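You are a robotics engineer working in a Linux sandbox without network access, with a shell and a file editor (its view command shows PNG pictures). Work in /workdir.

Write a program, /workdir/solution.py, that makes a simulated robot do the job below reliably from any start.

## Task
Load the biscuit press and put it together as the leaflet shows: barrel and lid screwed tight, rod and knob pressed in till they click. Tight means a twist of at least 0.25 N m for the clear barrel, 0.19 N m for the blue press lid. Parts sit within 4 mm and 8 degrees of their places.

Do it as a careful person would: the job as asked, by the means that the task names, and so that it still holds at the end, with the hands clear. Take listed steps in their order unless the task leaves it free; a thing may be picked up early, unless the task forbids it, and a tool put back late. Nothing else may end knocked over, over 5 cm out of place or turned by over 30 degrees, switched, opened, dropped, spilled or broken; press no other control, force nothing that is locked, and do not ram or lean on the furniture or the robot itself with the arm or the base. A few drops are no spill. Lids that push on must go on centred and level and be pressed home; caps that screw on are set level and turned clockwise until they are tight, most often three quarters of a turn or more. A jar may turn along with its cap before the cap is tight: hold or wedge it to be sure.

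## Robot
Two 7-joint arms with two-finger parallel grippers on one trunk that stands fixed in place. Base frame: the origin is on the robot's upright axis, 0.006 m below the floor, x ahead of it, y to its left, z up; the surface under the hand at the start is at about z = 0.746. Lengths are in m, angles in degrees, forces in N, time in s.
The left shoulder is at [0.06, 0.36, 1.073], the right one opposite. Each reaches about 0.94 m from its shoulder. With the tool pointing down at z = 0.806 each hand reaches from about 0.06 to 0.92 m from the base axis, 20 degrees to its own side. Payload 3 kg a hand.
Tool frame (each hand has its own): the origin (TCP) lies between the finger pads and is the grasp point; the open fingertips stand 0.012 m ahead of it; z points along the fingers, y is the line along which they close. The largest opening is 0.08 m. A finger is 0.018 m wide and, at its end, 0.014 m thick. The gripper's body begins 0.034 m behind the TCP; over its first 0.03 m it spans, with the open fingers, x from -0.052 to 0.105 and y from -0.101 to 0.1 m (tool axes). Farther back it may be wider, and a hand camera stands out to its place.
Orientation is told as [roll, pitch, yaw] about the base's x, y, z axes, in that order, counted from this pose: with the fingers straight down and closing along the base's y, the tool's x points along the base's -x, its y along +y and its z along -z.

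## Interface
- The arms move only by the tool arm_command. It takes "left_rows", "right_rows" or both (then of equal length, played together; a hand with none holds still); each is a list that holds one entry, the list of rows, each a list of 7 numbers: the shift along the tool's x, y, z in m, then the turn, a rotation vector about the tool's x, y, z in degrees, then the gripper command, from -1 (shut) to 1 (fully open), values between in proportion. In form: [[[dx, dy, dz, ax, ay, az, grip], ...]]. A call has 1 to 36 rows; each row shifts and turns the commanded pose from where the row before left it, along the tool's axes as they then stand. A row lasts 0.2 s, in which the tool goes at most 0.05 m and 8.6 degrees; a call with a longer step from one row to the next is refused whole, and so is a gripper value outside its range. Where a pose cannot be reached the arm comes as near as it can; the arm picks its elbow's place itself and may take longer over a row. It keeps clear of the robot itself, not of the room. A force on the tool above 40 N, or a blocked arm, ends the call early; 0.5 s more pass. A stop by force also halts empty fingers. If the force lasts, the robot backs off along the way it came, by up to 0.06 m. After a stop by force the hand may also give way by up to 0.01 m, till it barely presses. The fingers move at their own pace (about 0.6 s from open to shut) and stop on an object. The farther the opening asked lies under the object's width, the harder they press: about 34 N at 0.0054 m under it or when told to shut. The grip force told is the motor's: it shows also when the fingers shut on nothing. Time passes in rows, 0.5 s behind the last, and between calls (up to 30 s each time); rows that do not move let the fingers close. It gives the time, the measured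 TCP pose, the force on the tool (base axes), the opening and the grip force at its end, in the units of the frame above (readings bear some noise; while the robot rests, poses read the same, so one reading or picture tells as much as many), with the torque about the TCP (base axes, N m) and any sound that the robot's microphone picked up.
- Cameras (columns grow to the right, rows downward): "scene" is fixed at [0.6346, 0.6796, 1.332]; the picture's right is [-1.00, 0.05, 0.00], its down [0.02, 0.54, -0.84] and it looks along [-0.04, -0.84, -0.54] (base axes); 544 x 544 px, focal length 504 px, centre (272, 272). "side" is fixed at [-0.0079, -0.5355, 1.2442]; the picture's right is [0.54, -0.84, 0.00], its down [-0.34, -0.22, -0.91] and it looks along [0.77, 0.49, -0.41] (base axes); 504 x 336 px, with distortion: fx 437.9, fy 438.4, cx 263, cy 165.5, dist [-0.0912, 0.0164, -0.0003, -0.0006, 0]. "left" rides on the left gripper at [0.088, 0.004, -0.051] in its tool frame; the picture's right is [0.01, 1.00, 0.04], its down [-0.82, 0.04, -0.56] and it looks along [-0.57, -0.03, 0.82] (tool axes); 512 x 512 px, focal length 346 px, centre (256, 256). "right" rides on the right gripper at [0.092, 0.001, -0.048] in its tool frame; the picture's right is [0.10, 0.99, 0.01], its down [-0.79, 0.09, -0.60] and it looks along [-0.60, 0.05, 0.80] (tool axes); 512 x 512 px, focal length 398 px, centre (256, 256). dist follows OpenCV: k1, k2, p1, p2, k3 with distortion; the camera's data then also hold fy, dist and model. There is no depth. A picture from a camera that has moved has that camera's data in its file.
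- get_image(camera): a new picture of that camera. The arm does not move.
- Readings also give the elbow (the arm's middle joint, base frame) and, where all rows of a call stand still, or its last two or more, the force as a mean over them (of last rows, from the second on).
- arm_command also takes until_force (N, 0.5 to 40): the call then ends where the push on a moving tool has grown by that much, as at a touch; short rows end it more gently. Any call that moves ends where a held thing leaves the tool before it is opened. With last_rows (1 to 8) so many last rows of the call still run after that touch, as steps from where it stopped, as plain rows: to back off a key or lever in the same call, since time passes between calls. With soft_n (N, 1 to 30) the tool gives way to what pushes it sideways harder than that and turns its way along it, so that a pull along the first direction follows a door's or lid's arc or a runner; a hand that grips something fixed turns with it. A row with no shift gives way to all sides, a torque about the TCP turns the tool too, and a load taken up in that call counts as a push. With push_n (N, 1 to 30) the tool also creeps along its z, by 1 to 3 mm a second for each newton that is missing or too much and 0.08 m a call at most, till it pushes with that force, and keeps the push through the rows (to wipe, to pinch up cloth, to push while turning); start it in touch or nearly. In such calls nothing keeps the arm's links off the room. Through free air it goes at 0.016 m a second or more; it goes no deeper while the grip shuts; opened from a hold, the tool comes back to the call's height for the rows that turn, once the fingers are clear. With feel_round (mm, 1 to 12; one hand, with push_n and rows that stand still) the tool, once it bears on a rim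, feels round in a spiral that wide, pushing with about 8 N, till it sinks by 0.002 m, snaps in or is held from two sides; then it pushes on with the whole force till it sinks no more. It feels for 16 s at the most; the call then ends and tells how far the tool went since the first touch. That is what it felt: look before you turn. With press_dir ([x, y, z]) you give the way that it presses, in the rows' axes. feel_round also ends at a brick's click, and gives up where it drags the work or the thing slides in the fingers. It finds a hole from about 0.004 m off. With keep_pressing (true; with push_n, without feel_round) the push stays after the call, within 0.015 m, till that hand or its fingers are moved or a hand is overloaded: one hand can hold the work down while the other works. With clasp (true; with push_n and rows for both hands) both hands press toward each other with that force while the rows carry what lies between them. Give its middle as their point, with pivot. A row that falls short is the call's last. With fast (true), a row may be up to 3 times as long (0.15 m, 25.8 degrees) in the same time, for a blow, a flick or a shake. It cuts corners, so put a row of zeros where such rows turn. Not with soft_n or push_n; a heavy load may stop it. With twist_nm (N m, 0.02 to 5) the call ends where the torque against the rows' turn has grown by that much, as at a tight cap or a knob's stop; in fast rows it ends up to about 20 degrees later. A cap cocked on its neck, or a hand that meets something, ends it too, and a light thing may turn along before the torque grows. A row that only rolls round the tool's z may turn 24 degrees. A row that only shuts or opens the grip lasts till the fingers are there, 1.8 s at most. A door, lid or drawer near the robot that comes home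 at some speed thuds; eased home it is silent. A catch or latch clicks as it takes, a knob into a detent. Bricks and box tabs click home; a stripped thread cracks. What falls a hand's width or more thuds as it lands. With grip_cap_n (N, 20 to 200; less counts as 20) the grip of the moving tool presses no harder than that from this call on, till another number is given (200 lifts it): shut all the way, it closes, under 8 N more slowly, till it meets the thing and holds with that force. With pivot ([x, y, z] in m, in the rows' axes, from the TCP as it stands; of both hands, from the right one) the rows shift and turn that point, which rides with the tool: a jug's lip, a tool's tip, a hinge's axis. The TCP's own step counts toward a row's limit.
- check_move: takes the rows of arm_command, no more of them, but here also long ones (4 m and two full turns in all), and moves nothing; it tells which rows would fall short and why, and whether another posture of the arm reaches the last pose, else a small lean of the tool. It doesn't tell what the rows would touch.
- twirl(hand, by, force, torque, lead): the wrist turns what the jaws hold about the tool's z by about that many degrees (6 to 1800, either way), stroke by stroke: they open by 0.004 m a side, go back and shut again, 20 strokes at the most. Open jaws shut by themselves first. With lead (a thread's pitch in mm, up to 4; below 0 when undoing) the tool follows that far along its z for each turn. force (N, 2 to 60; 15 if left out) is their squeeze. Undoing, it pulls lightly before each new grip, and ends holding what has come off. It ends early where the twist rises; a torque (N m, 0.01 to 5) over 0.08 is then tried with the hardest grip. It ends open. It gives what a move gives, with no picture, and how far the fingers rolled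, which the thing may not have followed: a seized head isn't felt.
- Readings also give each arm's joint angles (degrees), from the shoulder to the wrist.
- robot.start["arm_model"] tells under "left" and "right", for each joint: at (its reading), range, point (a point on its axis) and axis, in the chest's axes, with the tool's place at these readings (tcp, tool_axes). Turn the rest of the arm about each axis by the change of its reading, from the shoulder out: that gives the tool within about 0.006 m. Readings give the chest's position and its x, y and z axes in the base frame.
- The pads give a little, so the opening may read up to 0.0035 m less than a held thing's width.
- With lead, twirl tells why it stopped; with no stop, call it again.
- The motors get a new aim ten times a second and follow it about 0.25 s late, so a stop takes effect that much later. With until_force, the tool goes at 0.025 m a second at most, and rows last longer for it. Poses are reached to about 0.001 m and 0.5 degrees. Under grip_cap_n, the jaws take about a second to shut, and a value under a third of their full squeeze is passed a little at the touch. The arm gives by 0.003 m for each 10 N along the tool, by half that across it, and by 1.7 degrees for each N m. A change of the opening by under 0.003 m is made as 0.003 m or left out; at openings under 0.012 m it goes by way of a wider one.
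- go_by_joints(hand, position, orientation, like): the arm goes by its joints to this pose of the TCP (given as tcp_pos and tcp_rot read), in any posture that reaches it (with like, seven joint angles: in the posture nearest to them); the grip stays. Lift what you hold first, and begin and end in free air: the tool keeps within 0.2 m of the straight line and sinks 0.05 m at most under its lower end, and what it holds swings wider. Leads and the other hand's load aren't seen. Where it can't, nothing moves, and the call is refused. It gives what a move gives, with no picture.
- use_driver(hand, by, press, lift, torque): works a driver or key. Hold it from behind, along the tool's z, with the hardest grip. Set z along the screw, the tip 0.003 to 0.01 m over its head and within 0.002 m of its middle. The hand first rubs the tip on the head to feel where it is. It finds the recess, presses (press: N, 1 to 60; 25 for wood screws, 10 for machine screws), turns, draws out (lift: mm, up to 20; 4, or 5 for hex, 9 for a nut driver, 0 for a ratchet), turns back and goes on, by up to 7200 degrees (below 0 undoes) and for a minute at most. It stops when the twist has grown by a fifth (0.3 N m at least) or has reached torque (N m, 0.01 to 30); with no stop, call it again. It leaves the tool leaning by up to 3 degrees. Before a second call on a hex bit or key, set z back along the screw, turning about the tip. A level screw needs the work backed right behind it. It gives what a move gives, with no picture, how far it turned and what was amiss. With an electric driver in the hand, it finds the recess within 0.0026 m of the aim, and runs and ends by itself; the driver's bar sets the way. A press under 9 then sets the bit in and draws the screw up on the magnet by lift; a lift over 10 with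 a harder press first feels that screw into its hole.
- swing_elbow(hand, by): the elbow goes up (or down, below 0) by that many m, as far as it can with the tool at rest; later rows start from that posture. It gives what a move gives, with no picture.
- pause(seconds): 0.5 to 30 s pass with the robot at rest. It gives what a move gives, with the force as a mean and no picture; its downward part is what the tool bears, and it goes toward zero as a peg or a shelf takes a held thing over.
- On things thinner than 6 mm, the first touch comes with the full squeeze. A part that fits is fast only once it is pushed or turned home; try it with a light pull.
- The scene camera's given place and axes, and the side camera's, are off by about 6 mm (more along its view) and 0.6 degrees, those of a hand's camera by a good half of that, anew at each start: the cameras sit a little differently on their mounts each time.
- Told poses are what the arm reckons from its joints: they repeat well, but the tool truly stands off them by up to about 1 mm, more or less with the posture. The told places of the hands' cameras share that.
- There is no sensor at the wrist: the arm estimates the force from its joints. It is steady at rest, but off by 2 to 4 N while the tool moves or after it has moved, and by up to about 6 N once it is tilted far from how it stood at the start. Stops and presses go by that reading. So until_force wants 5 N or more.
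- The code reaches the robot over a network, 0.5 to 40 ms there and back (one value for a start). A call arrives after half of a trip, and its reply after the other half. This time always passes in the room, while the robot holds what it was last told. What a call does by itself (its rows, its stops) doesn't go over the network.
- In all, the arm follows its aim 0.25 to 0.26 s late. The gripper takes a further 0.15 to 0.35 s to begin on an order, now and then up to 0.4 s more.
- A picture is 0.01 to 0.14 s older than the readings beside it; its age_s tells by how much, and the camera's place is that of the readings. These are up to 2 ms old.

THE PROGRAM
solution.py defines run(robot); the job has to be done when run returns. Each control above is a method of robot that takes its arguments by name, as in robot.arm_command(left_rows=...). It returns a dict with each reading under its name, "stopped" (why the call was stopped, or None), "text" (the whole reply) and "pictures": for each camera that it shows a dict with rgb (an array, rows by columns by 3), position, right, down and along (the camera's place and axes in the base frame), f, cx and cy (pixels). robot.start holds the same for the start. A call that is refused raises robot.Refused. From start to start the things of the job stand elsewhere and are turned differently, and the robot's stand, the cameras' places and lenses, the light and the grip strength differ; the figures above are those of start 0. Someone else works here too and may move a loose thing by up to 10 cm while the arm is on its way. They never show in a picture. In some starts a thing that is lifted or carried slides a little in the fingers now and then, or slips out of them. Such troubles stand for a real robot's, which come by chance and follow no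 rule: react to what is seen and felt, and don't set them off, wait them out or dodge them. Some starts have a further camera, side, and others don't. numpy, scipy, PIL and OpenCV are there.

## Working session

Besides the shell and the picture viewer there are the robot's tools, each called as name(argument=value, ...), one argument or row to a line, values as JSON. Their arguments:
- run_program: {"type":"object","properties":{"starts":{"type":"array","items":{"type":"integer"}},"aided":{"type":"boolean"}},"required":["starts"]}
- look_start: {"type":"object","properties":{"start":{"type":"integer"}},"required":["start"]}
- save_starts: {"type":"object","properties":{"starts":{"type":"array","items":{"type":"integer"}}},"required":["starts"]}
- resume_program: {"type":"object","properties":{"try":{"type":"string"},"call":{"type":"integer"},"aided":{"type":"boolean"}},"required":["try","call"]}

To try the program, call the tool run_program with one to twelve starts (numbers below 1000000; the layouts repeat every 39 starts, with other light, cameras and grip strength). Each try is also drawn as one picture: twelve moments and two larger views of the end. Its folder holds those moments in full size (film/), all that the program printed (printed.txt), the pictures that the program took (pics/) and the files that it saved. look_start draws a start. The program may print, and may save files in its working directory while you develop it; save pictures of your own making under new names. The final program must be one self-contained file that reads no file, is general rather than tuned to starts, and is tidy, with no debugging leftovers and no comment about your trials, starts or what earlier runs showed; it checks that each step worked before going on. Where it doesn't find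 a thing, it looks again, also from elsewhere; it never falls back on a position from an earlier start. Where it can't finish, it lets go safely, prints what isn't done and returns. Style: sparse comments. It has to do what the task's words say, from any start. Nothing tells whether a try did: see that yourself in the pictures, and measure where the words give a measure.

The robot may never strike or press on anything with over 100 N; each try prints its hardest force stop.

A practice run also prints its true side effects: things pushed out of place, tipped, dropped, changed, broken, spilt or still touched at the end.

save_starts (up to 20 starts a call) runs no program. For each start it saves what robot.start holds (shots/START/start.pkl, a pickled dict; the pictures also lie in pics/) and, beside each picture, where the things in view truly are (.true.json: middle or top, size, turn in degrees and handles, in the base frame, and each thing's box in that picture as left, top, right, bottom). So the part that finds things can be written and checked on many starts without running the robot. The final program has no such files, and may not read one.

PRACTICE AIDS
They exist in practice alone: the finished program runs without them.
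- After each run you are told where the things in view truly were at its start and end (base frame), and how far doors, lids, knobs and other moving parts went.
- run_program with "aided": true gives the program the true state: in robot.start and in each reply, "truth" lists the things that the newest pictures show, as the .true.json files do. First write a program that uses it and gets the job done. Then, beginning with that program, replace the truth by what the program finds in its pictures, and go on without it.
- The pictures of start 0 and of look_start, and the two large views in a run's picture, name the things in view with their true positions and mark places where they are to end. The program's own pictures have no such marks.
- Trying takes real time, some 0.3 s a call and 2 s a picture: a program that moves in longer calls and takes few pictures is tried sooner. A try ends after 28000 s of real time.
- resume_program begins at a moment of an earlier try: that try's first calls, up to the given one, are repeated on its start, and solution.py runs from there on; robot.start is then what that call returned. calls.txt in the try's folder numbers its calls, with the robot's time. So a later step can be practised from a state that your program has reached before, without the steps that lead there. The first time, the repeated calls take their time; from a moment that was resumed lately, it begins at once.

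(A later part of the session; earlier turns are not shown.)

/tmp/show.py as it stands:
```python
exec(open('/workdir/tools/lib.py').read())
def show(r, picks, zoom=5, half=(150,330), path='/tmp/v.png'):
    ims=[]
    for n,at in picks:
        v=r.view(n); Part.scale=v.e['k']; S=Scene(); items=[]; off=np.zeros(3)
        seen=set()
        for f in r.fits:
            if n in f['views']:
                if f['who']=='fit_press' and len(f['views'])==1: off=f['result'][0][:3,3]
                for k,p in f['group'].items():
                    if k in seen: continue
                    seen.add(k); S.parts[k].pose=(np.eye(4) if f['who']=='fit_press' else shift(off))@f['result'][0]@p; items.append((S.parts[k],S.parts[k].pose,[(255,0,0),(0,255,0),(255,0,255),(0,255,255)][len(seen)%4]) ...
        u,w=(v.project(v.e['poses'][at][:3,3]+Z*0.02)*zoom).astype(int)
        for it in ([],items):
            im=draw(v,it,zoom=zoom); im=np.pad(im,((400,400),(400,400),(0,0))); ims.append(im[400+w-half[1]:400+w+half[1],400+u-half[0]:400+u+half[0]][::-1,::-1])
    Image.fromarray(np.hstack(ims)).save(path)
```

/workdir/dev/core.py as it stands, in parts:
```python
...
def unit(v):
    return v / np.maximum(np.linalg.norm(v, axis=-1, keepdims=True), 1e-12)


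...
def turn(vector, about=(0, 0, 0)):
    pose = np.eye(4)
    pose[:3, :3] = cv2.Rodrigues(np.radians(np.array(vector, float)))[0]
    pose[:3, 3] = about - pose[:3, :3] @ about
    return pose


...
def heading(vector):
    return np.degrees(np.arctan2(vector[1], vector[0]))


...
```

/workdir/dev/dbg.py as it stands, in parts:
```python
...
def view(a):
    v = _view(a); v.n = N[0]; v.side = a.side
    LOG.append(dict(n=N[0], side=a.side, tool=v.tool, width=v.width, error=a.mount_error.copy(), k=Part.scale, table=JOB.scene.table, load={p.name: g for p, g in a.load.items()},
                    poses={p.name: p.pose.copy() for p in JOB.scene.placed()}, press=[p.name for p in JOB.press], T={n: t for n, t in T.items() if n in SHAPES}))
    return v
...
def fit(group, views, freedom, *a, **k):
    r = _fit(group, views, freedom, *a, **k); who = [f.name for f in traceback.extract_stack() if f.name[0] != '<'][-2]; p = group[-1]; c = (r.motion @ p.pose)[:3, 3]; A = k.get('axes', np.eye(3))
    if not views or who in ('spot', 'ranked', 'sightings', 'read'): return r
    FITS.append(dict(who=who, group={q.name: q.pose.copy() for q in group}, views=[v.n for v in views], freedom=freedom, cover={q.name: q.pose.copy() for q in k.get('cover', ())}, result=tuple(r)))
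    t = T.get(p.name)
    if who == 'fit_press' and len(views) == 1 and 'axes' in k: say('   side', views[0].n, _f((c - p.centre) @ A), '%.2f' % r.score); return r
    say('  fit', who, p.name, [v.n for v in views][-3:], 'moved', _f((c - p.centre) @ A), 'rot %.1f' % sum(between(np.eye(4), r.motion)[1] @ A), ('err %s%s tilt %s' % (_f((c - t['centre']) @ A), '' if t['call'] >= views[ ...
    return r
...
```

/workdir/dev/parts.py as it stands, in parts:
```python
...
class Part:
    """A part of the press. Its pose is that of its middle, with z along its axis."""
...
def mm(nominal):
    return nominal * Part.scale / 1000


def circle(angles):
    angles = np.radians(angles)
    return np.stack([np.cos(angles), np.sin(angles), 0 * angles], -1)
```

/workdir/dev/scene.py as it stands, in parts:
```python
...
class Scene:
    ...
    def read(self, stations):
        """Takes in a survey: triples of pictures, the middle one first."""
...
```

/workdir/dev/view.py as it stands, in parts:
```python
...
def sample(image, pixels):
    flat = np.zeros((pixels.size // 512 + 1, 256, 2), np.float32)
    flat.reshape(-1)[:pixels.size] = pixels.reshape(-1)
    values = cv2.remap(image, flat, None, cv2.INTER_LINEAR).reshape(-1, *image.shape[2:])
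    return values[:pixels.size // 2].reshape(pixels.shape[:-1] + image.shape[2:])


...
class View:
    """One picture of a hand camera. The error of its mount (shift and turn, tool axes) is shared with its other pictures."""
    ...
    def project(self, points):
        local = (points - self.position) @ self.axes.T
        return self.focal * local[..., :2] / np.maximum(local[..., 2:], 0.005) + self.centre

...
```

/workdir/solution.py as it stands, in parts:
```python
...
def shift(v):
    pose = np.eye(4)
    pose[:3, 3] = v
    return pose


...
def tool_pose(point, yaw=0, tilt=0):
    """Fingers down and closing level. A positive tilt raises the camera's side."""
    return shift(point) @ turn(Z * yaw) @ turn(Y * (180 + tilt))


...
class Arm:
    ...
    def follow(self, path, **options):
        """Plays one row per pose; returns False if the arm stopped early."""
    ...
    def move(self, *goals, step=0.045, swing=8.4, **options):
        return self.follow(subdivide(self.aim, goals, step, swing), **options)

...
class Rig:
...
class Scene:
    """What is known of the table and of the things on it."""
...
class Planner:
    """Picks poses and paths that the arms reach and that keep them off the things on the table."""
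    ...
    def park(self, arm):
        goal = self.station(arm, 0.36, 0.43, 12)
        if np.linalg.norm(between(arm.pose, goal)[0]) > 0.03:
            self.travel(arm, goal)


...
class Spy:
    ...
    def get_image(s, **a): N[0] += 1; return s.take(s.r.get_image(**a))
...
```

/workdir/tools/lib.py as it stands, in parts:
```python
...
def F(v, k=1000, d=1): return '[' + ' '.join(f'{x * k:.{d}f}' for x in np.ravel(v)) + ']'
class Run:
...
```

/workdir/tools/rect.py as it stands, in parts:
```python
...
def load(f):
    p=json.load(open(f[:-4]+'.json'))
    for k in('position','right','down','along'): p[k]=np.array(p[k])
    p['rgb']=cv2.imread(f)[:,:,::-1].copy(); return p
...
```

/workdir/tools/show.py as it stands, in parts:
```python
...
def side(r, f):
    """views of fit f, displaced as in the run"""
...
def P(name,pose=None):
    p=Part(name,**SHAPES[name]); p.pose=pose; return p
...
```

resume_program(
  try="034_start138",
  call=474,
  aided=true,
)

```text
start 138: the program ran to its end; ended at 1011 s after 286 calls; force stops 0; side effects: none; picture: runs/037_start138/film.png
truly, at the start (base frame, m): press foot middle [0.816, -0.078, 0.746], turned 21.0 degrees; star disc middle [0.583, -0.031, 0.765], turned -74.0 degrees; chilled dough log middle [0.749, -0.008, 0.772], turned -40.0 degrees; white piston middle [0.69, -0.486, 0.747], turned -96.0 degrees; red dosing collar middle [0.62, -0.334, 0.743], turned 111.0 degrees; black cross handle middle [0.483, -0.388, 0.742], turned -98.0 degrees; clear barrel middle [0.693, -0.22, 0.757], turned 16.0 degrees; piston rod middle [0.556, -0.098, 0.782], turned -169.0 degrees; blue press lid middle [0.528, -0.452, 0.746], turned -6.0 degrees; blue end knob middle [0.587,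 -0.255, 0.743], turned -39.0 degrees; parts holder middle [0.569, -0.062, 0.749], turned -110.0 degrees; biscuit fence middle [0.778, 0.086, 0.757], turned -83.0 degrees; biscuit fence middle [0.767, 0.179, 0.757], turned -83.0 degrees; biscuit chimney middle [0.704, 0.298, 0.752], turned -106.0 degrees; red lollipop middle [0.836, 0.074, 0.771], turned -83.0 degrees; biscuit rack middle [0.801, 0.136, 0.742], turned -83.0 degrees
truly, at the end (base frame, m): press foot middle [0.471, 0.01, 0.746], turned -49.0 degrees; star disc middle [0.471, 0.011, 0.747], turned -114.0 degrees; chilled dough log middle [0.47, 0.011, 0.787], turned 19.0 degrees; white piston middle [0.471, 0.01, 0.839], turned -19.0 degrees; red dosing collar middle [0.62, -0.334, 0.743], turned 111.0 degrees; black cross handle middle [0.483, -0.388, 0.742], turned -98.0 degrees; clear barrel middle [0.471, 0.01, 0.796], turned 112.0 degrees; piston rod middle [0.471, 0.01, 0.881], turned -84.0 degrees; blue press lid middle [0.471, 0.01, 0.847], turned -112.0 degrees; blue end knob middle [0.587, -0.255, 0.743], turned -39.0 degrees
Could not set on the lid: the lid does not go in
```

```bash
cd /workdir && grep -E "fit |FAILED|STEP| >|SEAT|release" runs/037_start138/trace.txt | cut -c1-170; grep "lower/trim" runs/037_start138/trace.txt | cut -c4-75 | awk 'NR<4||NR>19'
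```

```text
STEP 474 set on the lid
 > pick 476 lid 
  fit locate lid [479, 482] moved [-0.3 -2.0 -0.0] rot 0.0 err [-0.6 0.3 0.9] tilt 0 grow -1.1% score 0.79
  fit fit_press rod [490, 493, 496] moved [0.2 0.9 0.0] rot 0.0 err [0.4 0.4 2.0] tilt 0  score 0.58
  fit refined rod [490, 493, 496] moved [-0.3 -0.2 -0.4] rot 0.1 err [0.2 0.2 1.1] tilt 0  score 0.47
  fit sight lid [490, 493, 496] moved [-0.3 0.3 0.7] rot 0.1 err [0.8 -1.0 0.7] tilt 0  score 0.68
FAILED 604 set on the lid Trouble('the lid does not go in') ['add', 'sink']
 > set_down 604 right
  . 607 release/jaws r 1 847 [514.7 -217.7 754.4] [0 43 -60] F [2 1 2] Tz 0.0 -0.15 w 68.9 0.2  
  . 608 release/nudge r 3 848 [514.4 -218.6 792.6] [-0 42 -60] F [2 2 -0] Tz 0.2 -0.1 w 68.9 0.1  
 > survey 610
STEP 718 set on the lid
 > pick 718 lid 
  fit locate lid [721, 724] moved [2.1 -0.4 -0.1] rot 0.0 err [0.3 -0.2 0.8] tilt 0 grow -1.4% score 0.79
  fit fit_press rod [732, 735, 738] moved [1.5 0.2 0.0] rot 0.0 err [-0.3 0.4 1.1] tilt 0  score 0.58
  fit refined rod [732, 735, 738] moved [0.3 0.1 -0.0] rot 0.0 err [-0.0 0.5 1.0] tilt 0  score 0.51
  fit sight lid [732, 735, 738] moved [1.1 -0.8 1.2] rot -0.1 err [0.6 0.8 -0.4] tilt 0  score 0.70
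  . 745 release/jaws r 1 989 [470.0 7.8 861.1] [-0 44 -105] F [3 1 3] Tz 0.06 -0.17 w 68.9 0.1  
  . 746 release/nudge r 1 990 [470.0 7.8 871.3] [-0 44 -105] F [3 1 1] Tz -0.13 -0.18 w 68.9 0.0  
  fit fit_press rod [751, 754, 757] moved [-1.2 -0.2 0.0] rot 0.0 err [-0.3 0.3 1.0] tilt 0  score 0.29
  fit refined lid [751, 754, 757] moved [-3.1 -1.8 -2.9] rot 0.0 err [0.9 2.3 1.1] tilt 0  score 0.71
SEAT foot [0 0 -1] disc [0 1 -0] barrel [0 0 -1]180 dough [-1 1 -0] piston [0 0 -0] rod [0 0 -2] lid [0 0 -1]
 500 lower/trim r 36 736 [470.5 7.3 899.2] [-0 42 -105] F [2 1 3] Tz -0.
 505 lower/trim r 21 740 [470.6 5.9 899.3] [0 42 -105] F [2 -2 3] Tz -0.
 510 lower/trim r 21 745 [470.0 6.8 899.4] [-1 42 -105] F [2 -0 3] Tz -0
 595 lower/trim r 4 828 [470.3 8.5 864.3] [-0 42 -105] F [4 -1 2] Tz 0.0
 600 lower/trim r 4 832 [471.9 8.9 864.5] [-0 42 -105] F [4 -0 3] Tz 0.0
 606 lower/trim r 16 845 [514.7 -217.7 754.5] [0 43 -60] F [2 2 6] Tz -0
 742 lower/trim r 36 982 [470.0 7.7 898.5] [-0 43 -105] F [4 1 3] Tz -0.
 744 lower/trim r 18 988 [469.9 7.8 861.1] [-0 44 -105] F [3 1 2] Tz 0.0
```

```bash
cd /workdir; cat > /tmp/a.py <<'E'
exec(open('/workdir/tools/show.py').read())
rows=[]
for s in ('033_start140','034_start138','034_start142','034_start143'):
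    r=Run(s)
    f=[f for f in r.fits if f['who']=='locate' and 'barrel' in f['group']][0]; vs=[r.view(n) for n in f['views']]
    pose=f['result'][0]@f['group']['barrel']; t=vs[-1].e['T']['barrel']; print(s,t,round(heading(pose[:3,2])))
    ims=[]
    for v in vs:
        # rectified strip along the axis
        a=pose[:3,2]; a=a*np.sign(a@circle(t['yaw']+90)); b=unit(np.cross(a,v.position-pose[:3,3]))
        g=pose[:3,3]+np.linspace(-0.065,0.065,700)[None,:,None]*a+np.linspace(-0.032,0.032,345)[:,None,None]*b
        ims.append(sample(v.image,v.project(g)).astype(np.uint8))
    rows.append(np.hstack(ims))
Image.fromarray(np.vstack(rows)).save('/tmp/a.png')
E
python3 /tmp/a.py
```

```text
033_start140 {'name': 'clear barrel', 'centre': [0.554, 0.121, 0.762], 'size': [0.045, 0.045, 0.094], 'yaw': 10.0, 'tilt': 90, 'foot_top_z': [0.739, 0.784], 'call': 149} 10
034_start138 {'name': 'clear barrel', 'centre': [0.693, -0.22, 0.757], 'size': [0.046, 0.046, 0.096], 'yaw': 16.0, 'tilt': 90, 'foot_top_z': [0.734, 0.78], 'call': 207} 16
034_start142 {'name': 'clear barrel', 'centre': [0.778, 0.234, 0.765], 'size': [0.045, 0.045, 0.093], 'yaw': -137.0, 'tilt': 90, 'foot_top_z': [0.743, 0.787], 'call': 207} 43
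034_start143 {'name': 'clear barrel', 'centre': [0.813, 0.095, 0.757], 'size': [0.045, 0.045, 0.093], 'yaw': 22.0, 'tilt': 90, 'foot_top_z': [0.734, 0.779], 'call': 207} 22
```

View /tmp/a.png

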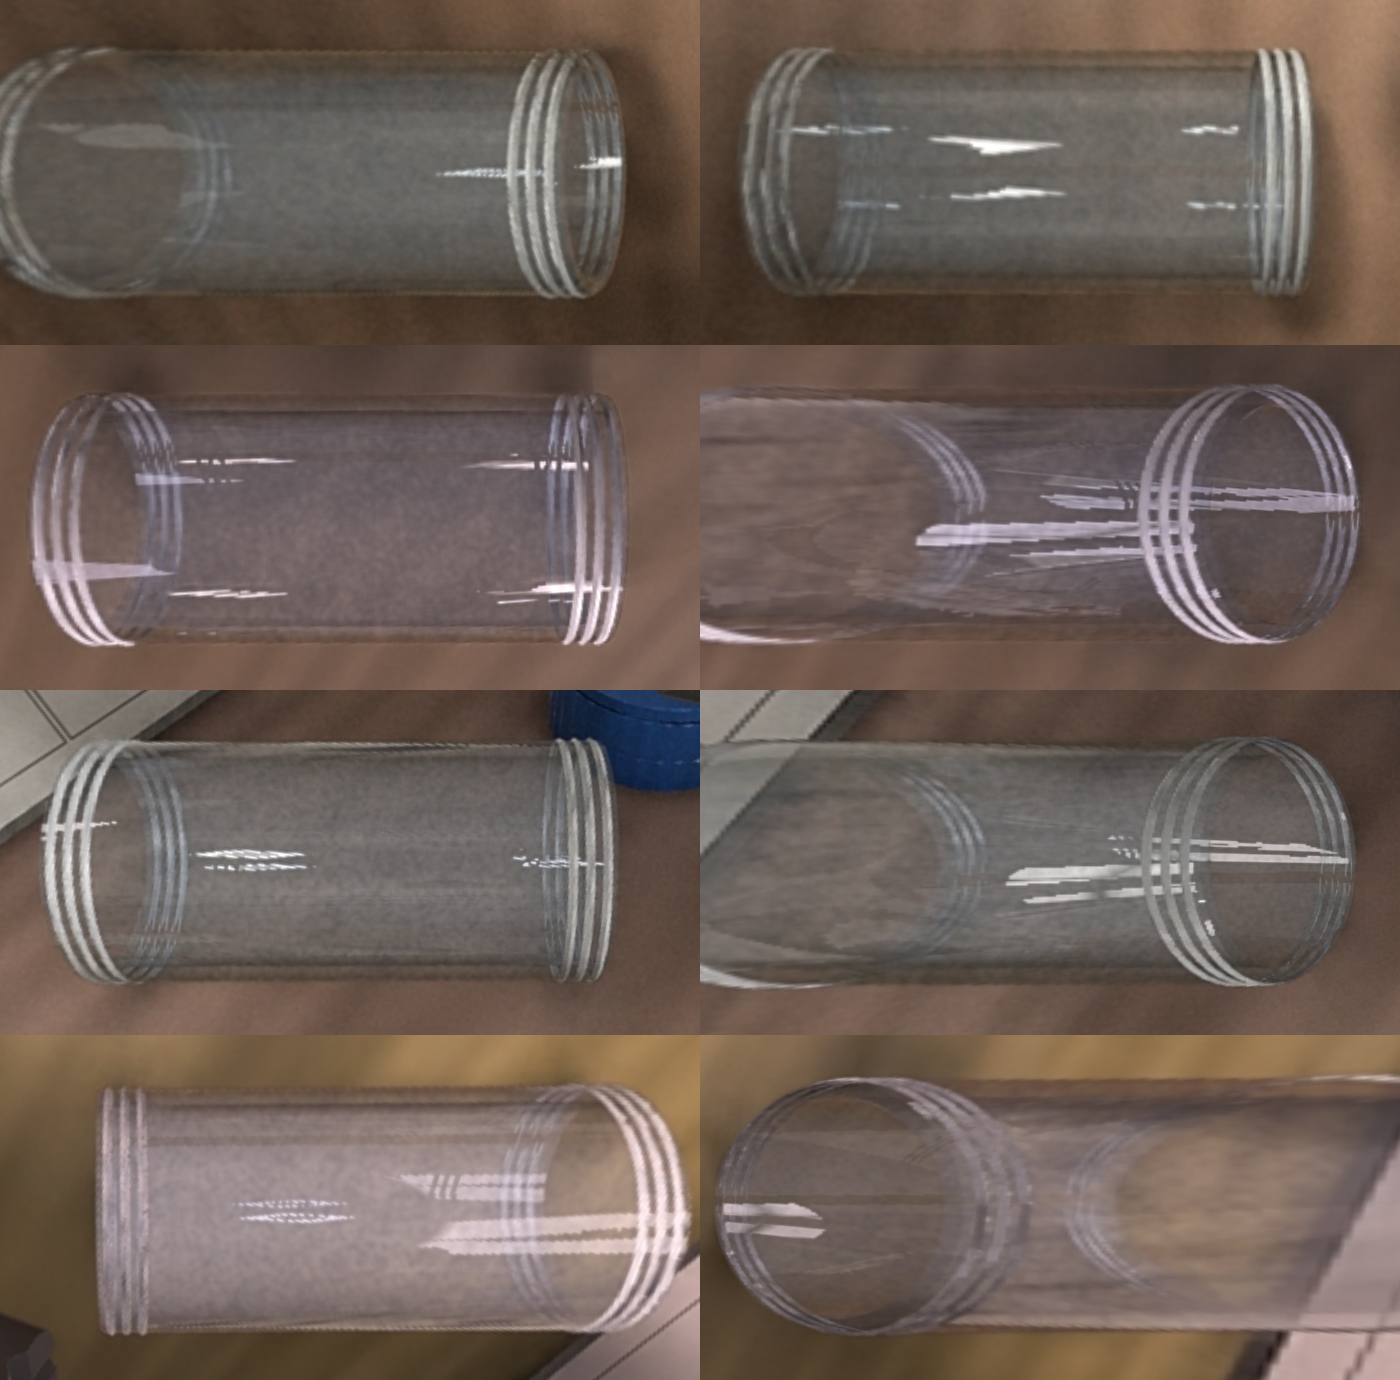

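```bash
cd /workdir && ls runs/024_start16 runs/025_start16 runs/025_start16/pics | head -30 | tr '\n' ' '; grep -h -i "barrel" runs/02[2-5]_start16/printed.txt | tail -5 | cut -c1-200; ls start0/pics shots | head -20 | tr '\n' ' '; ls *.png 2>/dev/null | tr '\n' ' '
```

```text
runs/024_start16: calls.txt film film.png pics printed.txt solution.py  runs/025_start16: calls.txt film film.png pics printed.txt solution.py  runs/025_start16/pics: 359_left.json 359_left.png 360_scene.json 360_scene.png 364_scene.json 364_scene.png 368_left.json 368_left.png 380_left.json 380_left.png 385_left.json 385_left.png 391_left.json    T barrel [0.503, -0.034, 0.804] 167.0 0 [0.754, 0.855]
   T barrel [0.504, -0.034, 0.804] 167.0 0 [0.754, 0.855]
   T barrel [0.503, -0.035, 0.804] 167.0 0 [0.754, 0.855]
   T barrel [0.503, -0.033, 0.804] 159.0 0 [0.754, 0.855]
   T barrel [0.492, -0.032, 0.804] 167.0 0 [0.754, 0.855]
shots: 0 1 10 11 12 13 14 15 16 17 18 19 2 20 21 22 23 24 25 
```

```bash
cd /workdir && cat > /tmp/a.py <<'E'
exec(open('/workdir/tools/show.py').read())
rows=[]
for s in ('033_start140','034_start142','034_start138','034_start143'):
    r=Run(s)
    f=[f for f in r.fits if f['who']=='sight' and 'barrel' in f['group']][0]; vs=side(r,f)
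    pose=f['result'][0]@f['group']['barrel']; t=vs[-1].e['T']['barrel']; print(s,t['tilt'])
    L=mm(50); v=vs[len(vs)//2]; ims=[]
    for end in (-1,1):
        c=pose[:3,3]+Z*L*end; b=unit(np.cross(Z,v.position-c))
        g=c+np.linspace(-0.028,0.028,700)[None,:,None]*b+np.linspace(0.014-0.004*end,-0.014-0.004*end,350)[:,None,None]*Z
        ims.append(cv2.remap(v.image,np.float32(v.project(g)),None,cv2.INTER_CUBIC).clip(0,255).astype(np.uint8))
    rows.append(np.hstack(ims))
Image.fromarray(np.vstack(rows)).save('/tmp/a.png')
E
python3 /tmp/a.py
```

```text
033_start140 0
034_start142 0
034_start138 179
034_start143 180
```

View /tmp/a.png

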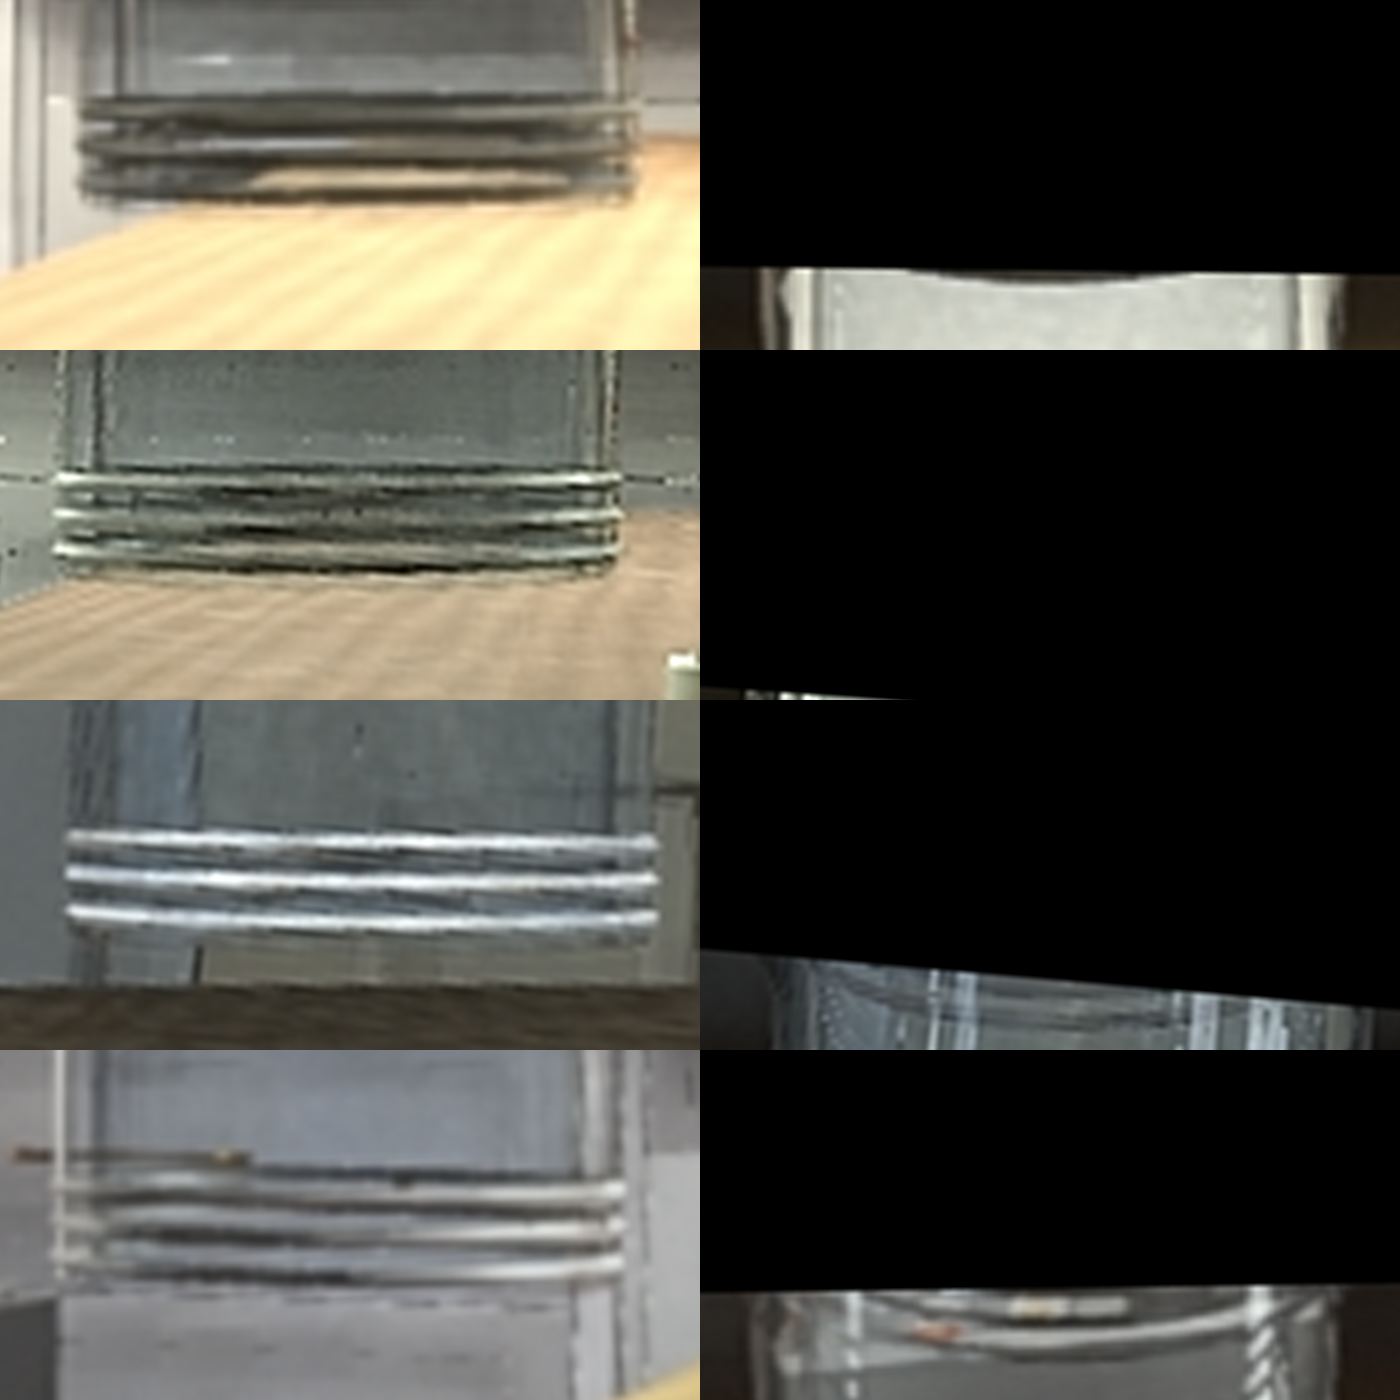

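```bash
cd /workdir && cat dev/{core,parts,view,find,scene,plan}.py > solution.py && cat >> solution.py <<'E'
import pickle
def run(robot):
    rig=Rig(robot); scene=Scene(); plan=Planner(scene)
    t=[t for t in robot.start['truth'] if t['name']=='clear barrel'][0]
    c=np.array(t['centre']); a=circle(t['yaw']); L=t['size'][2]
    arm=rig.arms[0 if c[1]>0 else 1]; plan.park(arm.other); out=[]
    for s in (-1,1):
        for inside in (-12,0,12,25):
            eye=c+s*a*(L/2-inside/1000)+Z*0.13
            tool=tool_pose((0,0,0),0,14); tool=shift(eye-tool[:3,:3]@arm.eye)@tool
            arm.move(tool); arm.follow([arm.aim])
            p=robot.get_image(camera=arm.side)['pictures'][arm.side]; out.append((s,inside,p,arm.pose,arm.width))
    pickle.dump((t,out),open('ends.pkl','wb'))
E
```

```text
(no output)
```

run_program(
  starts=[138,140,142,143,144,145],
  aided=true,
)

```text
start 138: the program ran to its end; ended at 18 s after 25 calls; force stops 0; side effects: none; picture: runs/038_start138/film.png
truly, at the start (base frame, m): press foot middle [0.816, -0.078, 0.746], turned 21.0 degrees; star disc middle [0.583, -0.031, 0.765], turned -74.0 degrees; chilled dough log middle [0.749, -0.008, 0.772], turned -40.0 degrees; white piston middle [0.69, -0.486, 0.747], turned -96.0 degrees; red dosing collar middle [0.62, -0.334, 0.743], turned 111.0 degrees; black cross handle middle [0.483, -0.388, 0.742], turned -98.0 degrees; clear barrel middle [0.693, -0.22, 0.757], turned 16.0 degrees; piston rod middle [0.556, -0.098, 0.782], turned -169.0 degrees; blue press lid middle [0.528, -0.452, 0.746], turned -6.0 degrees; blue end knob middle [0.587, -0.255, 0.743], turned -39.0 degrees; parts holder middle [0.569, -0.062, 0.749], turned -110.0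 degrees; biscuit fence middle [0.778, 0.086, 0.757], turned -83.0 degrees; biscuit fence middle [0.767, 0.179, 0.757], turned -83.0 degrees; biscuit chimney middle [0.704, 0.298, 0.752], turned -106.0 degrees; red lollipop middle [0.836, 0.074, 0.771], turned -83.0 degrees; biscuit rack middle [0.801, 0.136, 0.742], turned -83.0 degrees
truly, at the end (base frame, m): press foot middle [0.816, -0.078, 0.746], turned 21.0 degrees; star disc middle [0.583, -0.031, 0.765], turned -74.0 degrees; chilled dough log middle [0.749, -0.008, 0.772], turned -40.0 degrees; white piston middle [0.69, -0.486, 0.747], turned -96.0 degrees; red dosing collar middle [0.62, -0.334, 0.743], turned 111.0 degrees; black cross handle middle [0.483, -0.388, 0.742], turned -98.0 degrees; clear barrel middle [0.693, -0.22, 0.757], turned 16.0 degrees; piston rod middle [0.556, -0.098, 0.782], turned -169.0 degrees; blue press lid middle [0.528, -0.452, 0.746], turned -6.0 degrees; blue end knob middle [0.587, -0.255, 0.743], turned -39.0 degrees; press leaflet middle [0.934, -0.282, 0.866], turned -101.0 degrees; parts holder middle [0.569, -0.062, 0.749], turned -110.0 degrees; red lollipop middle [0.836, 0.074, 0.771], turned -83.0 degrees; biscuit fence middle [0.778, 0.086, 0.757], turned -83.0 degrees; biscuit rack middle [0.801, 0.136, 0.742], turned -83.0 degrees; biscuit tree middle [0.828, 0.141, 0.772], turned -83.0 degrees

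start 140: the program ran to its end; ended at 16 s after 25 calls; force stops 0; side effects: none; picture: runs/038_start140/film.png
truly, at the start (base frame, m): press foot middle [0.732, 0.354, 0.751], turned 85.0 degrees; star disc middle [0.656, 0.322, 0.77], turned -73.0 degrees; chilled dough log middle [0.74, 0.481, 0.777], turned -7.0 degrees; white piston middle [0.757, 0.26, 0.752], turned -78.0 degrees; red dosing collar middle [0.619, -0.107, 0.748], turned -52.0 degrees; black cross handle middle [0.755, 0.012, 0.747], turned 29.0 degrees; clear barrel middle [0.554, 0.121, 0.762], turned 10.0 degrees; piston rod middle [0.68, 0.258, 0.786], turned 35.0 degrees; blue press lid middle [0.778, 0.127, 0.752], turned -140.0 degrees; blue end knob middle [0.804, 0.191, 0.748], turned 73.0 degrees; parts holder middle [0.668, 0.294, 0.754], turned -71.0 degrees
truly, at the end (base frame, m): press foot middle [0.732, 0.354, 0.751], turned 85.0 degrees; star disc middle [0.656, 0.322, 0.77], turned -73.0 degrees; chilled dough log middle [0.74, 0.481, 0.777], turned -7.0 degrees; white piston middle [0.757, 0.26, 0.752], turned -78.0 degrees; red dosing collar middle [0.619, -0.107, 0.748], turned -52.0 degrees; black cross handle middle [0.755, 0.012, 0.747], turned 29.0 degrees; clear barrel middle [0.554, 0.121, 0.762], turned 10.0 degrees; piston rod middle [0.68, 0.258, 0.786], turned 35.0 degrees; blue press lid middle [0.778, 0.127, 0.752], turned -140.0 degrees; blue end knob middle [0.804, 0.191, 0.748], turned 73.0 degrees; parts holder middle [0.668, 0.294, 0.754], turned -71.0 degrees; press leaflet middle [0.975, 0.274, 0.87], turned -82.0 degrees

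start 142: the program ran to its end; ended at 19 s after 25 calls; force stops 0; side effects: none; picture: runs/038_start142/film.png
truly, at the start (base frame, m): press foot middle [0.583, 0.235, 0.754], turned -145.0 degrees; star disc middle [0.546, 0.405, 0.773], turned 99.0 degrees; chilled dough log middle [0.74, 0.384, 0.78], turned -9.0 degrees; white piston middle [0.487, 0.217, 0.756], turned -160.0 degrees; red dosing collar middle [0.711, 0.326, 0.751], turned 127.0 degrees; black cross handle middle [0.725, 0.049, 0.75], turned -153.0 degrees; clear barrel middle [0.778, 0.234, 0.765], turned -137.0 degrees; piston rod middle [0.558, 0.339, 0.789], turned -156.0 degrees; blue press lid middle [0.774, 0.135, 0.755], turned -159.0 degrees; blue end knob middle [0.633, 0.119, 0.751], turned 68.0 degrees; red lollipop middle [0.583, 0.531, 0.78], turned -113.0 degrees; biscuit fence middle [0.539, 0.57, 0.766], turned -113.0 degrees; parts holder middle [0.55, 0.375, 0.757], turned -79.0 degrees; biscuit tree middle [0.609, 0.593, 0.781], turned -113.0 degrees; biscuit rack middle [0.582, 0.602, 0.751], turned -113.0 degrees; biscuit fence middle [0.574, 0.656, 0.766], turned -113.0 degrees
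truly, at the end (base frame, m): press foot middle [0.583, 0.235, 0.754], turned -145.0 degrees; star disc middle [0.546, 0.405, 0.773], turned 99.0 degrees; chilled dough log middle [0.74, 0.384, 0.78], turned -9.0 degrees; white piston middle [0.487, 0.217, 0.756], turned -160.0 degrees; red dosing collar middle [0.711, 0.326, 0.751], turned 127.0 degrees; black cross handle middle [0.725, 0.049, 0.75], turned -153.0 degrees; clear barrel middle [0.778, 0.234, 0.765], turned -137.0 degrees; piston rod middle [0.558, 0.339, 0.789], turned -156.0 degrees; blue press lid middle [0.774, 0.135, 0.755], turned -159.0 degrees; blue end knob middle [0.633, 0.119, 0.751], turned 68.0 degrees; press leaflet middle [0.961, 0.268, 0.885], turned -79.0 degrees; parts holder middle [0.55, 0.375, 0.757], turned -79.0 degrees; red lollipop middle [0.583, 0.531, 0.78], turned -113.0 degrees; biscuit tree middle [0.609, 0.593, 0.781], turned -113.0 degrees; biscuit fence middle [0.539, 0.57, 0.766], turned -113.0 degrees; biscuit rack middle [0.582, 0.602, 0.751], turned -113.0 degrees

start 143: the program ran to its end; ended at 17 s after 25 calls; force stops 0; side effects: none; picture: runs/038_start143/film.png
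truly, at the start (base frame, m): press foot middle [0.681, 0.048, 0.746], turned 25.0 degrees; star disc middle [0.571, 0.071, 0.764], turned -129.0 degrees; chilled dough log middle [0.557, 0.29, 0.771], turned -86.0 degrees; white piston middle [0.535, -0.177, 0.747], turned -54.0 degrees; red dosing collar middle [0.772, -0.028, 0.743], turned -59.0 degrees; black cross handle middle [0.721, -0.096, 0.742], turned 162.0 degrees; clear barrel middle [0.813, 0.095, 0.757], turned 22.0 degrees; piston rod middle [0.541, 0.01, 0.781], turned -3.0 degrees; blue press lid middle [0.654, -0.304, 0.746], turned -55.0 degrees; blue end knob middle [0.691, 0.204, 0.743], turned 36.0 degrees; parts holder middle [0.559, 0.043, 0.749], turned -118.0 degrees; biscuit chimney middle [0.654, 0.398, 0.753], turned -49.0 degrees; biscuit fence middle [0.771, 0.281, 0.759], turned -88.0 degrees; red lollipop middle [0.831, 0.262, 0.774], turned -88.0 degrees; biscuit fence middle [0.768, 0.38, 0.759], turned -88.0 degrees; biscuit rack middle [0.799, 0.331, 0.743], turned -88.0 degrees
truly, at the end (base frame, m): press foot middle [0.681, 0.048, 0.746], turned 25.0 degrees; star disc middle [0.571, 0.071, 0.764], turned -129.0 degrees; chilled dough log middle [0.557, 0.29, 0.771], turned -86.0 degrees; white piston middle [0.535, -0.177, 0.747], turned -54.0 degrees; red dosing collar middle [0.772, -0.028, 0.743], turned -59.0 degrees; black cross handle middle [0.721, -0.096, 0.742], turned 162.0 degrees; clear barrel middle [0.813, 0.095, 0.757], turned 22.0 degrees; piston rod middle [0.541, 0.01, 0.781], turned -3.0 degrees; blue press lid middle [0.654, -0.304, 0.746], turned -55.0 degrees; blue end knob middle [0.691, 0.204, 0.743], turned 36.0 degrees; red lollipop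 middle [0.831, 0.262, 0.774], turned -88.0 degrees; biscuit fence middle [0.771, 0.281, 0.759], turned -88.0 degrees; parts holder middle [0.559, 0.043, 0.749], turned -118.0 degrees; biscuit tree middle [0.829, 0.334, 0.775], turned -88.0 degrees; biscuit rack middle [0.799, 0.331, 0.743], turned -88.0 degrees; press leaflet middle [1.0, -0.041, 0.864], turned -90.0 degrees

start 144: the program ran to its end; ended at 16 s after 25 calls; force stops 0; side effects: none; picture: runs/038_start144/film.png
truly, at the start (base frame, m): press foot middle [0.716, 0.06, 0.757], turned -88.0 degrees; star disc middle [0.645, 0.216, 0.776], turned -79.0 degrees; chilled dough log middle [0.788, 0.169, 0.783], turned -76.0 degrees; white piston middle [0.786, -0.158, 0.758], turned 78.0 degrees; red dosing collar middle [0.817, 0.121, 0.753], turned 99.0 degrees; black cross handle middle [0.817, -0.004, 0.752], turned 69.0 degrees; clear barrel middle [0.716, -0.057, 0.768], turned 110.0 degrees; piston rod middle [0.638, 0.148, 0.793], turned -142.0 degrees; blue press lid middle [0.718, -0.283, 0.757], turned -153.0 degrees; blue end knob middle [0.772, -0.056, 0.754], turned -25.0 degrees; parts holder middle [0.645, 0.186, 0.759], turned -100.0 degrees; biscuit chimney middle [0.743, 0.418, 0.764], turned -144.0 degrees; biscuit fence middle [0.804, 0.324, 0.769], turned -101.0 degrees; red lollipop middle [0.858, 0.294, 0.784], turned -101.0 degrees; biscuit fence middle [0.822, 0.421, 0.769], turned -101.0 degrees; biscuit rack middle [0.842, 0.367, 0.753], turned -101.0 degrees
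truly, at the end (base frame, m): press foot middle [0.716, 0.06, 0.757], turned -88.0 degrees; star disc middle [0.645, 0.216, 0.776], turned -79.0 degrees; chilled dough log middle [0.788, 0.169, 0.783], turned -76.0 degrees; white piston middle [0.786, -0.158, 0.758], turned 78.0 degrees; red dosing collar middle [0.817, 0.121, 0.753], turned 99.0 degrees; black cross handle middle [0.817, -0.004, 0.752], turned 69.0 degrees; clear barrel middle [0.716, -0.057, 0.768], turned 110.0 degrees; piston rod middle [0.638, 0.148, 0.793], turned -142.0 degrees; blue press lid middle [0.718, -0.283, 0.757], turned -153.0 degrees; blue end knob middle [0.772, -0.056, 0.754], turned -25.0 degrees; press leaflet middle [0.957, -0.196, 0.877], turned -105.0 degrees; parts holder middle [0.645, 0.186, 0.759], turned -100.0 degrees; red lollipop middle [0.858, 0.294, 0.784], turned -101.0 degrees; biscuit fence middle [0.804, 0.324, 0.769], turned -101.0 degrees

start 145: the program ran to its end; ended at 16 s after 25 calls; force stops 0; side effects: none; picture: runs/038_start145/film.png
truly, at the start (base frame, m): press foot middle [0.586, 0.015, 0.744], turned 34.0 degrees; star disc middle [0.711, 0.2, 0.763], turned -99.0 degrees; chilled dough log middle [0.777, 0.008, 0.77], turned -80.0 degrees; white piston middle [0.72, -0.253, 0.746], turned -54.0 degrees; red dosing collar middle [0.799, 0.169, 0.741], turned 40.0 degrees; black cross handle middle [0.606, -0.251, 0.74], turned 9.0 degrees; clear barrel middle [0.716, 0.013, 0.755], turned -100.0 degrees; piston rod middle [0.702, 0.132, 0.779], turned 165.0 degrees; blue press lid middle [0.793, -0.078, 0.745], turned 150.0 degrees; blue end knob middle [0.693, -0.097, 0.741], turned 80.0 degrees;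 red lollipop middle [0.654, 0.286, 0.77], turned -138.0 degrees; biscuit fence middle [0.631, 0.34, 0.756], turned -138.0 degrees; biscuit tree middle [0.704, 0.331, 0.771], turned -138.0 degrees; parts holder middle [0.704, 0.169, 0.747], turned -93.0 degrees; biscuit rack middle [0.684, 0.35, 0.741], turned -138.0 degrees; biscuit chimney middle [0.567, 0.419, 0.752], turned -94.0 degrees
truly, at the end (base frame, m): press foot middle [0.586, 0.015, 0.744], turned 34.0 degrees; star disc middle [0.711, 0.2, 0.763], turned -99.0 degrees; chilled dough log middle [0.777, 0.008, 0.77], turned -80.0 degrees; white piston middle [0.72, -0.253, 0.746], turned -54.0 degrees; red dosing collar middle [0.799, 0.169, 0.741], turned 40.0 degrees; black cross handle middle [0.606, -0.251, 0.74], turned 9.0 degrees; clear barrel middle [0.716, 0.013, 0.755], turned -100.0 degrees; piston rod middle [0.702, 0.132, 0.779], turned 165.0 degrees; blue press lid middle [0.793, -0.078, 0.745], turned 150.0 degrees; blue end knob middle [0.693, -0.097, 0.741], turned 80.0 degrees; parts holder middle [0.704, 0.169, 0.747], turned -93.0 degrees; press leaflet middle [0.987, -0.015, 0.872], turned -83.0 degrees; red lollipop middle [0.654, 0.286, 0.77], turned -138.0 degrees; biscuit tree middle [0.704, 0.331, 0.771], turned -138.0 degrees; biscuit rack middle [0.684, 0.35, 0.741], turned -138.0 degrees; biscuit fence middle [0.631, 0.34, 0.756], turned -138.0 degrees
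```

```bash
cd /workdir && cat > /tmp/a.py <<'E'
exec(open('/workdir/tools/show.py').read())
rows=[]
for d in sorted(glob.glob('runs/038*')):
    t,out=pickle.load(open(d+'/ends.pkl','rb')); Part.scale=t['size'][2]/0.1
    err=np.zeros(6); vs=[View(p,tool,w,err) for s,i,p,tool,w in out]
    b=P('barrel',shift(t['centre'])@turn(Z*t['yaw'])@turn(Y*90))
    res=fit([b],vs,[.005,.005,.002,0,0,3,0.01],roam=0.008); pose=res.motion@b.pose; a=pose[:3,2]; ims=[]
    for (s,i,*_),v in zip(out,vs):
        c=pose[:3,3]+s*a*mm(50); u=v.position-c; u=unit(u-a*(u@a)); w=np.cross(a,u)
        th=np.radians(np.linspace(-70,70,200))[:,None,None]
        g=c+np.linspace(-0.012,0.005,170)[None,:,None]*a*s+mm(23.3)*(np.cos(th)*u+np.sin(th)*w)
        im=cv2.remap(v.image,np.float32(v.project(g)),None,cv2.INTER_CUBIC); im=(im*130/np.median(im)).clip(0,255).astype(np.uint8); im[:,-3:]=0; ims.append(im)
    rows.append(np.hstack([ims[j] for j in (0,4,1,5,2,6,3,7)]))
Image.fromarray(np.vstack(rows)).save('/tmp/a.png')
E
python3 /tmp/a.py
```

```text
/tmp/a.py:12: RuntimeWarning: divide by zero encountered in divide
  im=cv2.remap(v.image,np.float32(v.project(g)),None,cv2.INTER_CUBIC); im=(im*130/np.median(im)).clip(0,255).astype(np.uint8); im[:,-3:]=0; ims.append(im)
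/tmp/a.py:12: RuntimeWarning: invalid value encountered in divide
  im=cv2.remap(v.image,np.float32(v.project(g)),None,cv2.INTER_CUBIC); im=(im*130/np.median(im)).clip(0,255).astype(np.uint8); im[:,-3:]=0; ims.append(im)
/tmp/a.py:12: RuntimeWarning: invalid value encountered in cast
  im=cv2.remap(v.image,np.float32(v.project(g)),None,cv2.INTER_CUBIC); im=(im*130/np.median(im)).clip(0,255).astype(np.uint8); im[:,-3:]=0; ims.append(im)
```

View /tmp/a.png

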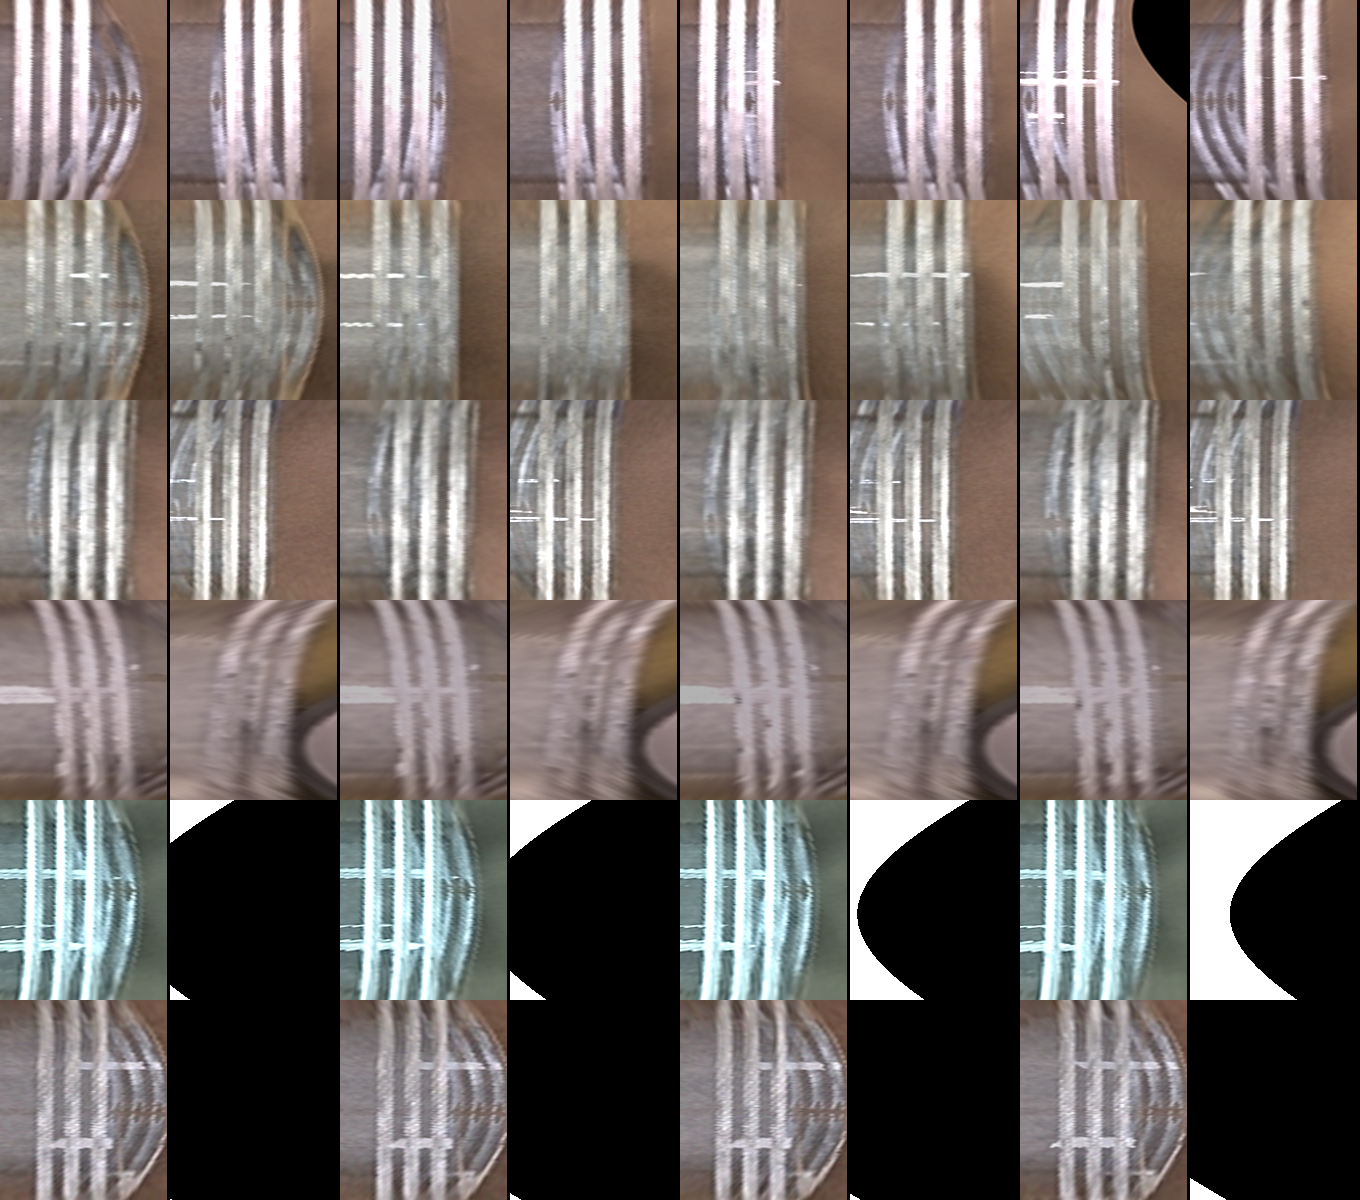

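```bash
cd /workdir && cat > /tmp/a.py <<'E'
exec(open('/workdir/tools/show.py').read())
rows=[]
for d in sorted(glob.glob('runs/038*'))[:3]:
    t,out=pickle.load(open(d+'/ends.pkl','rb')); Part.scale=t['size'][2]/0.1
    err=np.zeros(6); vs=[View(p,tool,w,err) for s,i,p,tool,w in out]; print([F(v.position,1000,0) for v in vs][::2])
    b=P('barrel',shift(t['centre'])@turn(Z*t['yaw'])@turn(Y*90))
    res=fit([b],vs,[.005,.005,.002,0,0,3,0.01],roam=0.008); pose=res.motion@b.pose; a=pose[:3,2]; ims=[]
    for (s,i,*_),v in zip(out,vs):
        if i!=25: continue
        c=pose[:3,3]+s*a*mm(50); u=v.position-c; u=unit(u-a*(u@a)); w=np.cross(a,u)
        th=np.radians(np.linspace(-85,85,250))[:,None,None]
        g=c+np.linspace(-0.012,0.005,680)[None,:,None]*a*s+mm(23.3)*(np.cos(th)*u+np.sin(th)*w)
        im=cv2.remap(v.image,np.float32(v.project(g)),None,cv2.INTER_CUBIC); pr=np.median(im[60:190],0)
        pl=np.zeros((200,680,3),np.uint8)
        for ch in range(3): cv2.polylines(pl,[np.int32(np.c_[np.arange(680),199-pr[:,ch]*0.78])],False,tuple(255*np.eye(3)[ch]))
        for x in range(0,680,40): pl[:,x]=60
        ims.append(np.vstack([im.clip(0,255).astype(np.uint8),pl]))
    rows.append(np.hstack(ims))
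Image.fromarray(np.vstack(rows)).save('/tmp/a.png')
E
python3 /tmp/a.py
```

```text
['[635 -236 887]', '[658 -230 887]', '[730 -209 887]', '[727 -209 887]']
['[496 110 891]', '[518 114 892]', '[612 131 892]', '[588 126 892]']
['[746 308 935]', '[746 306 933]', '[738 250 913]', '[737 245 911]']
```

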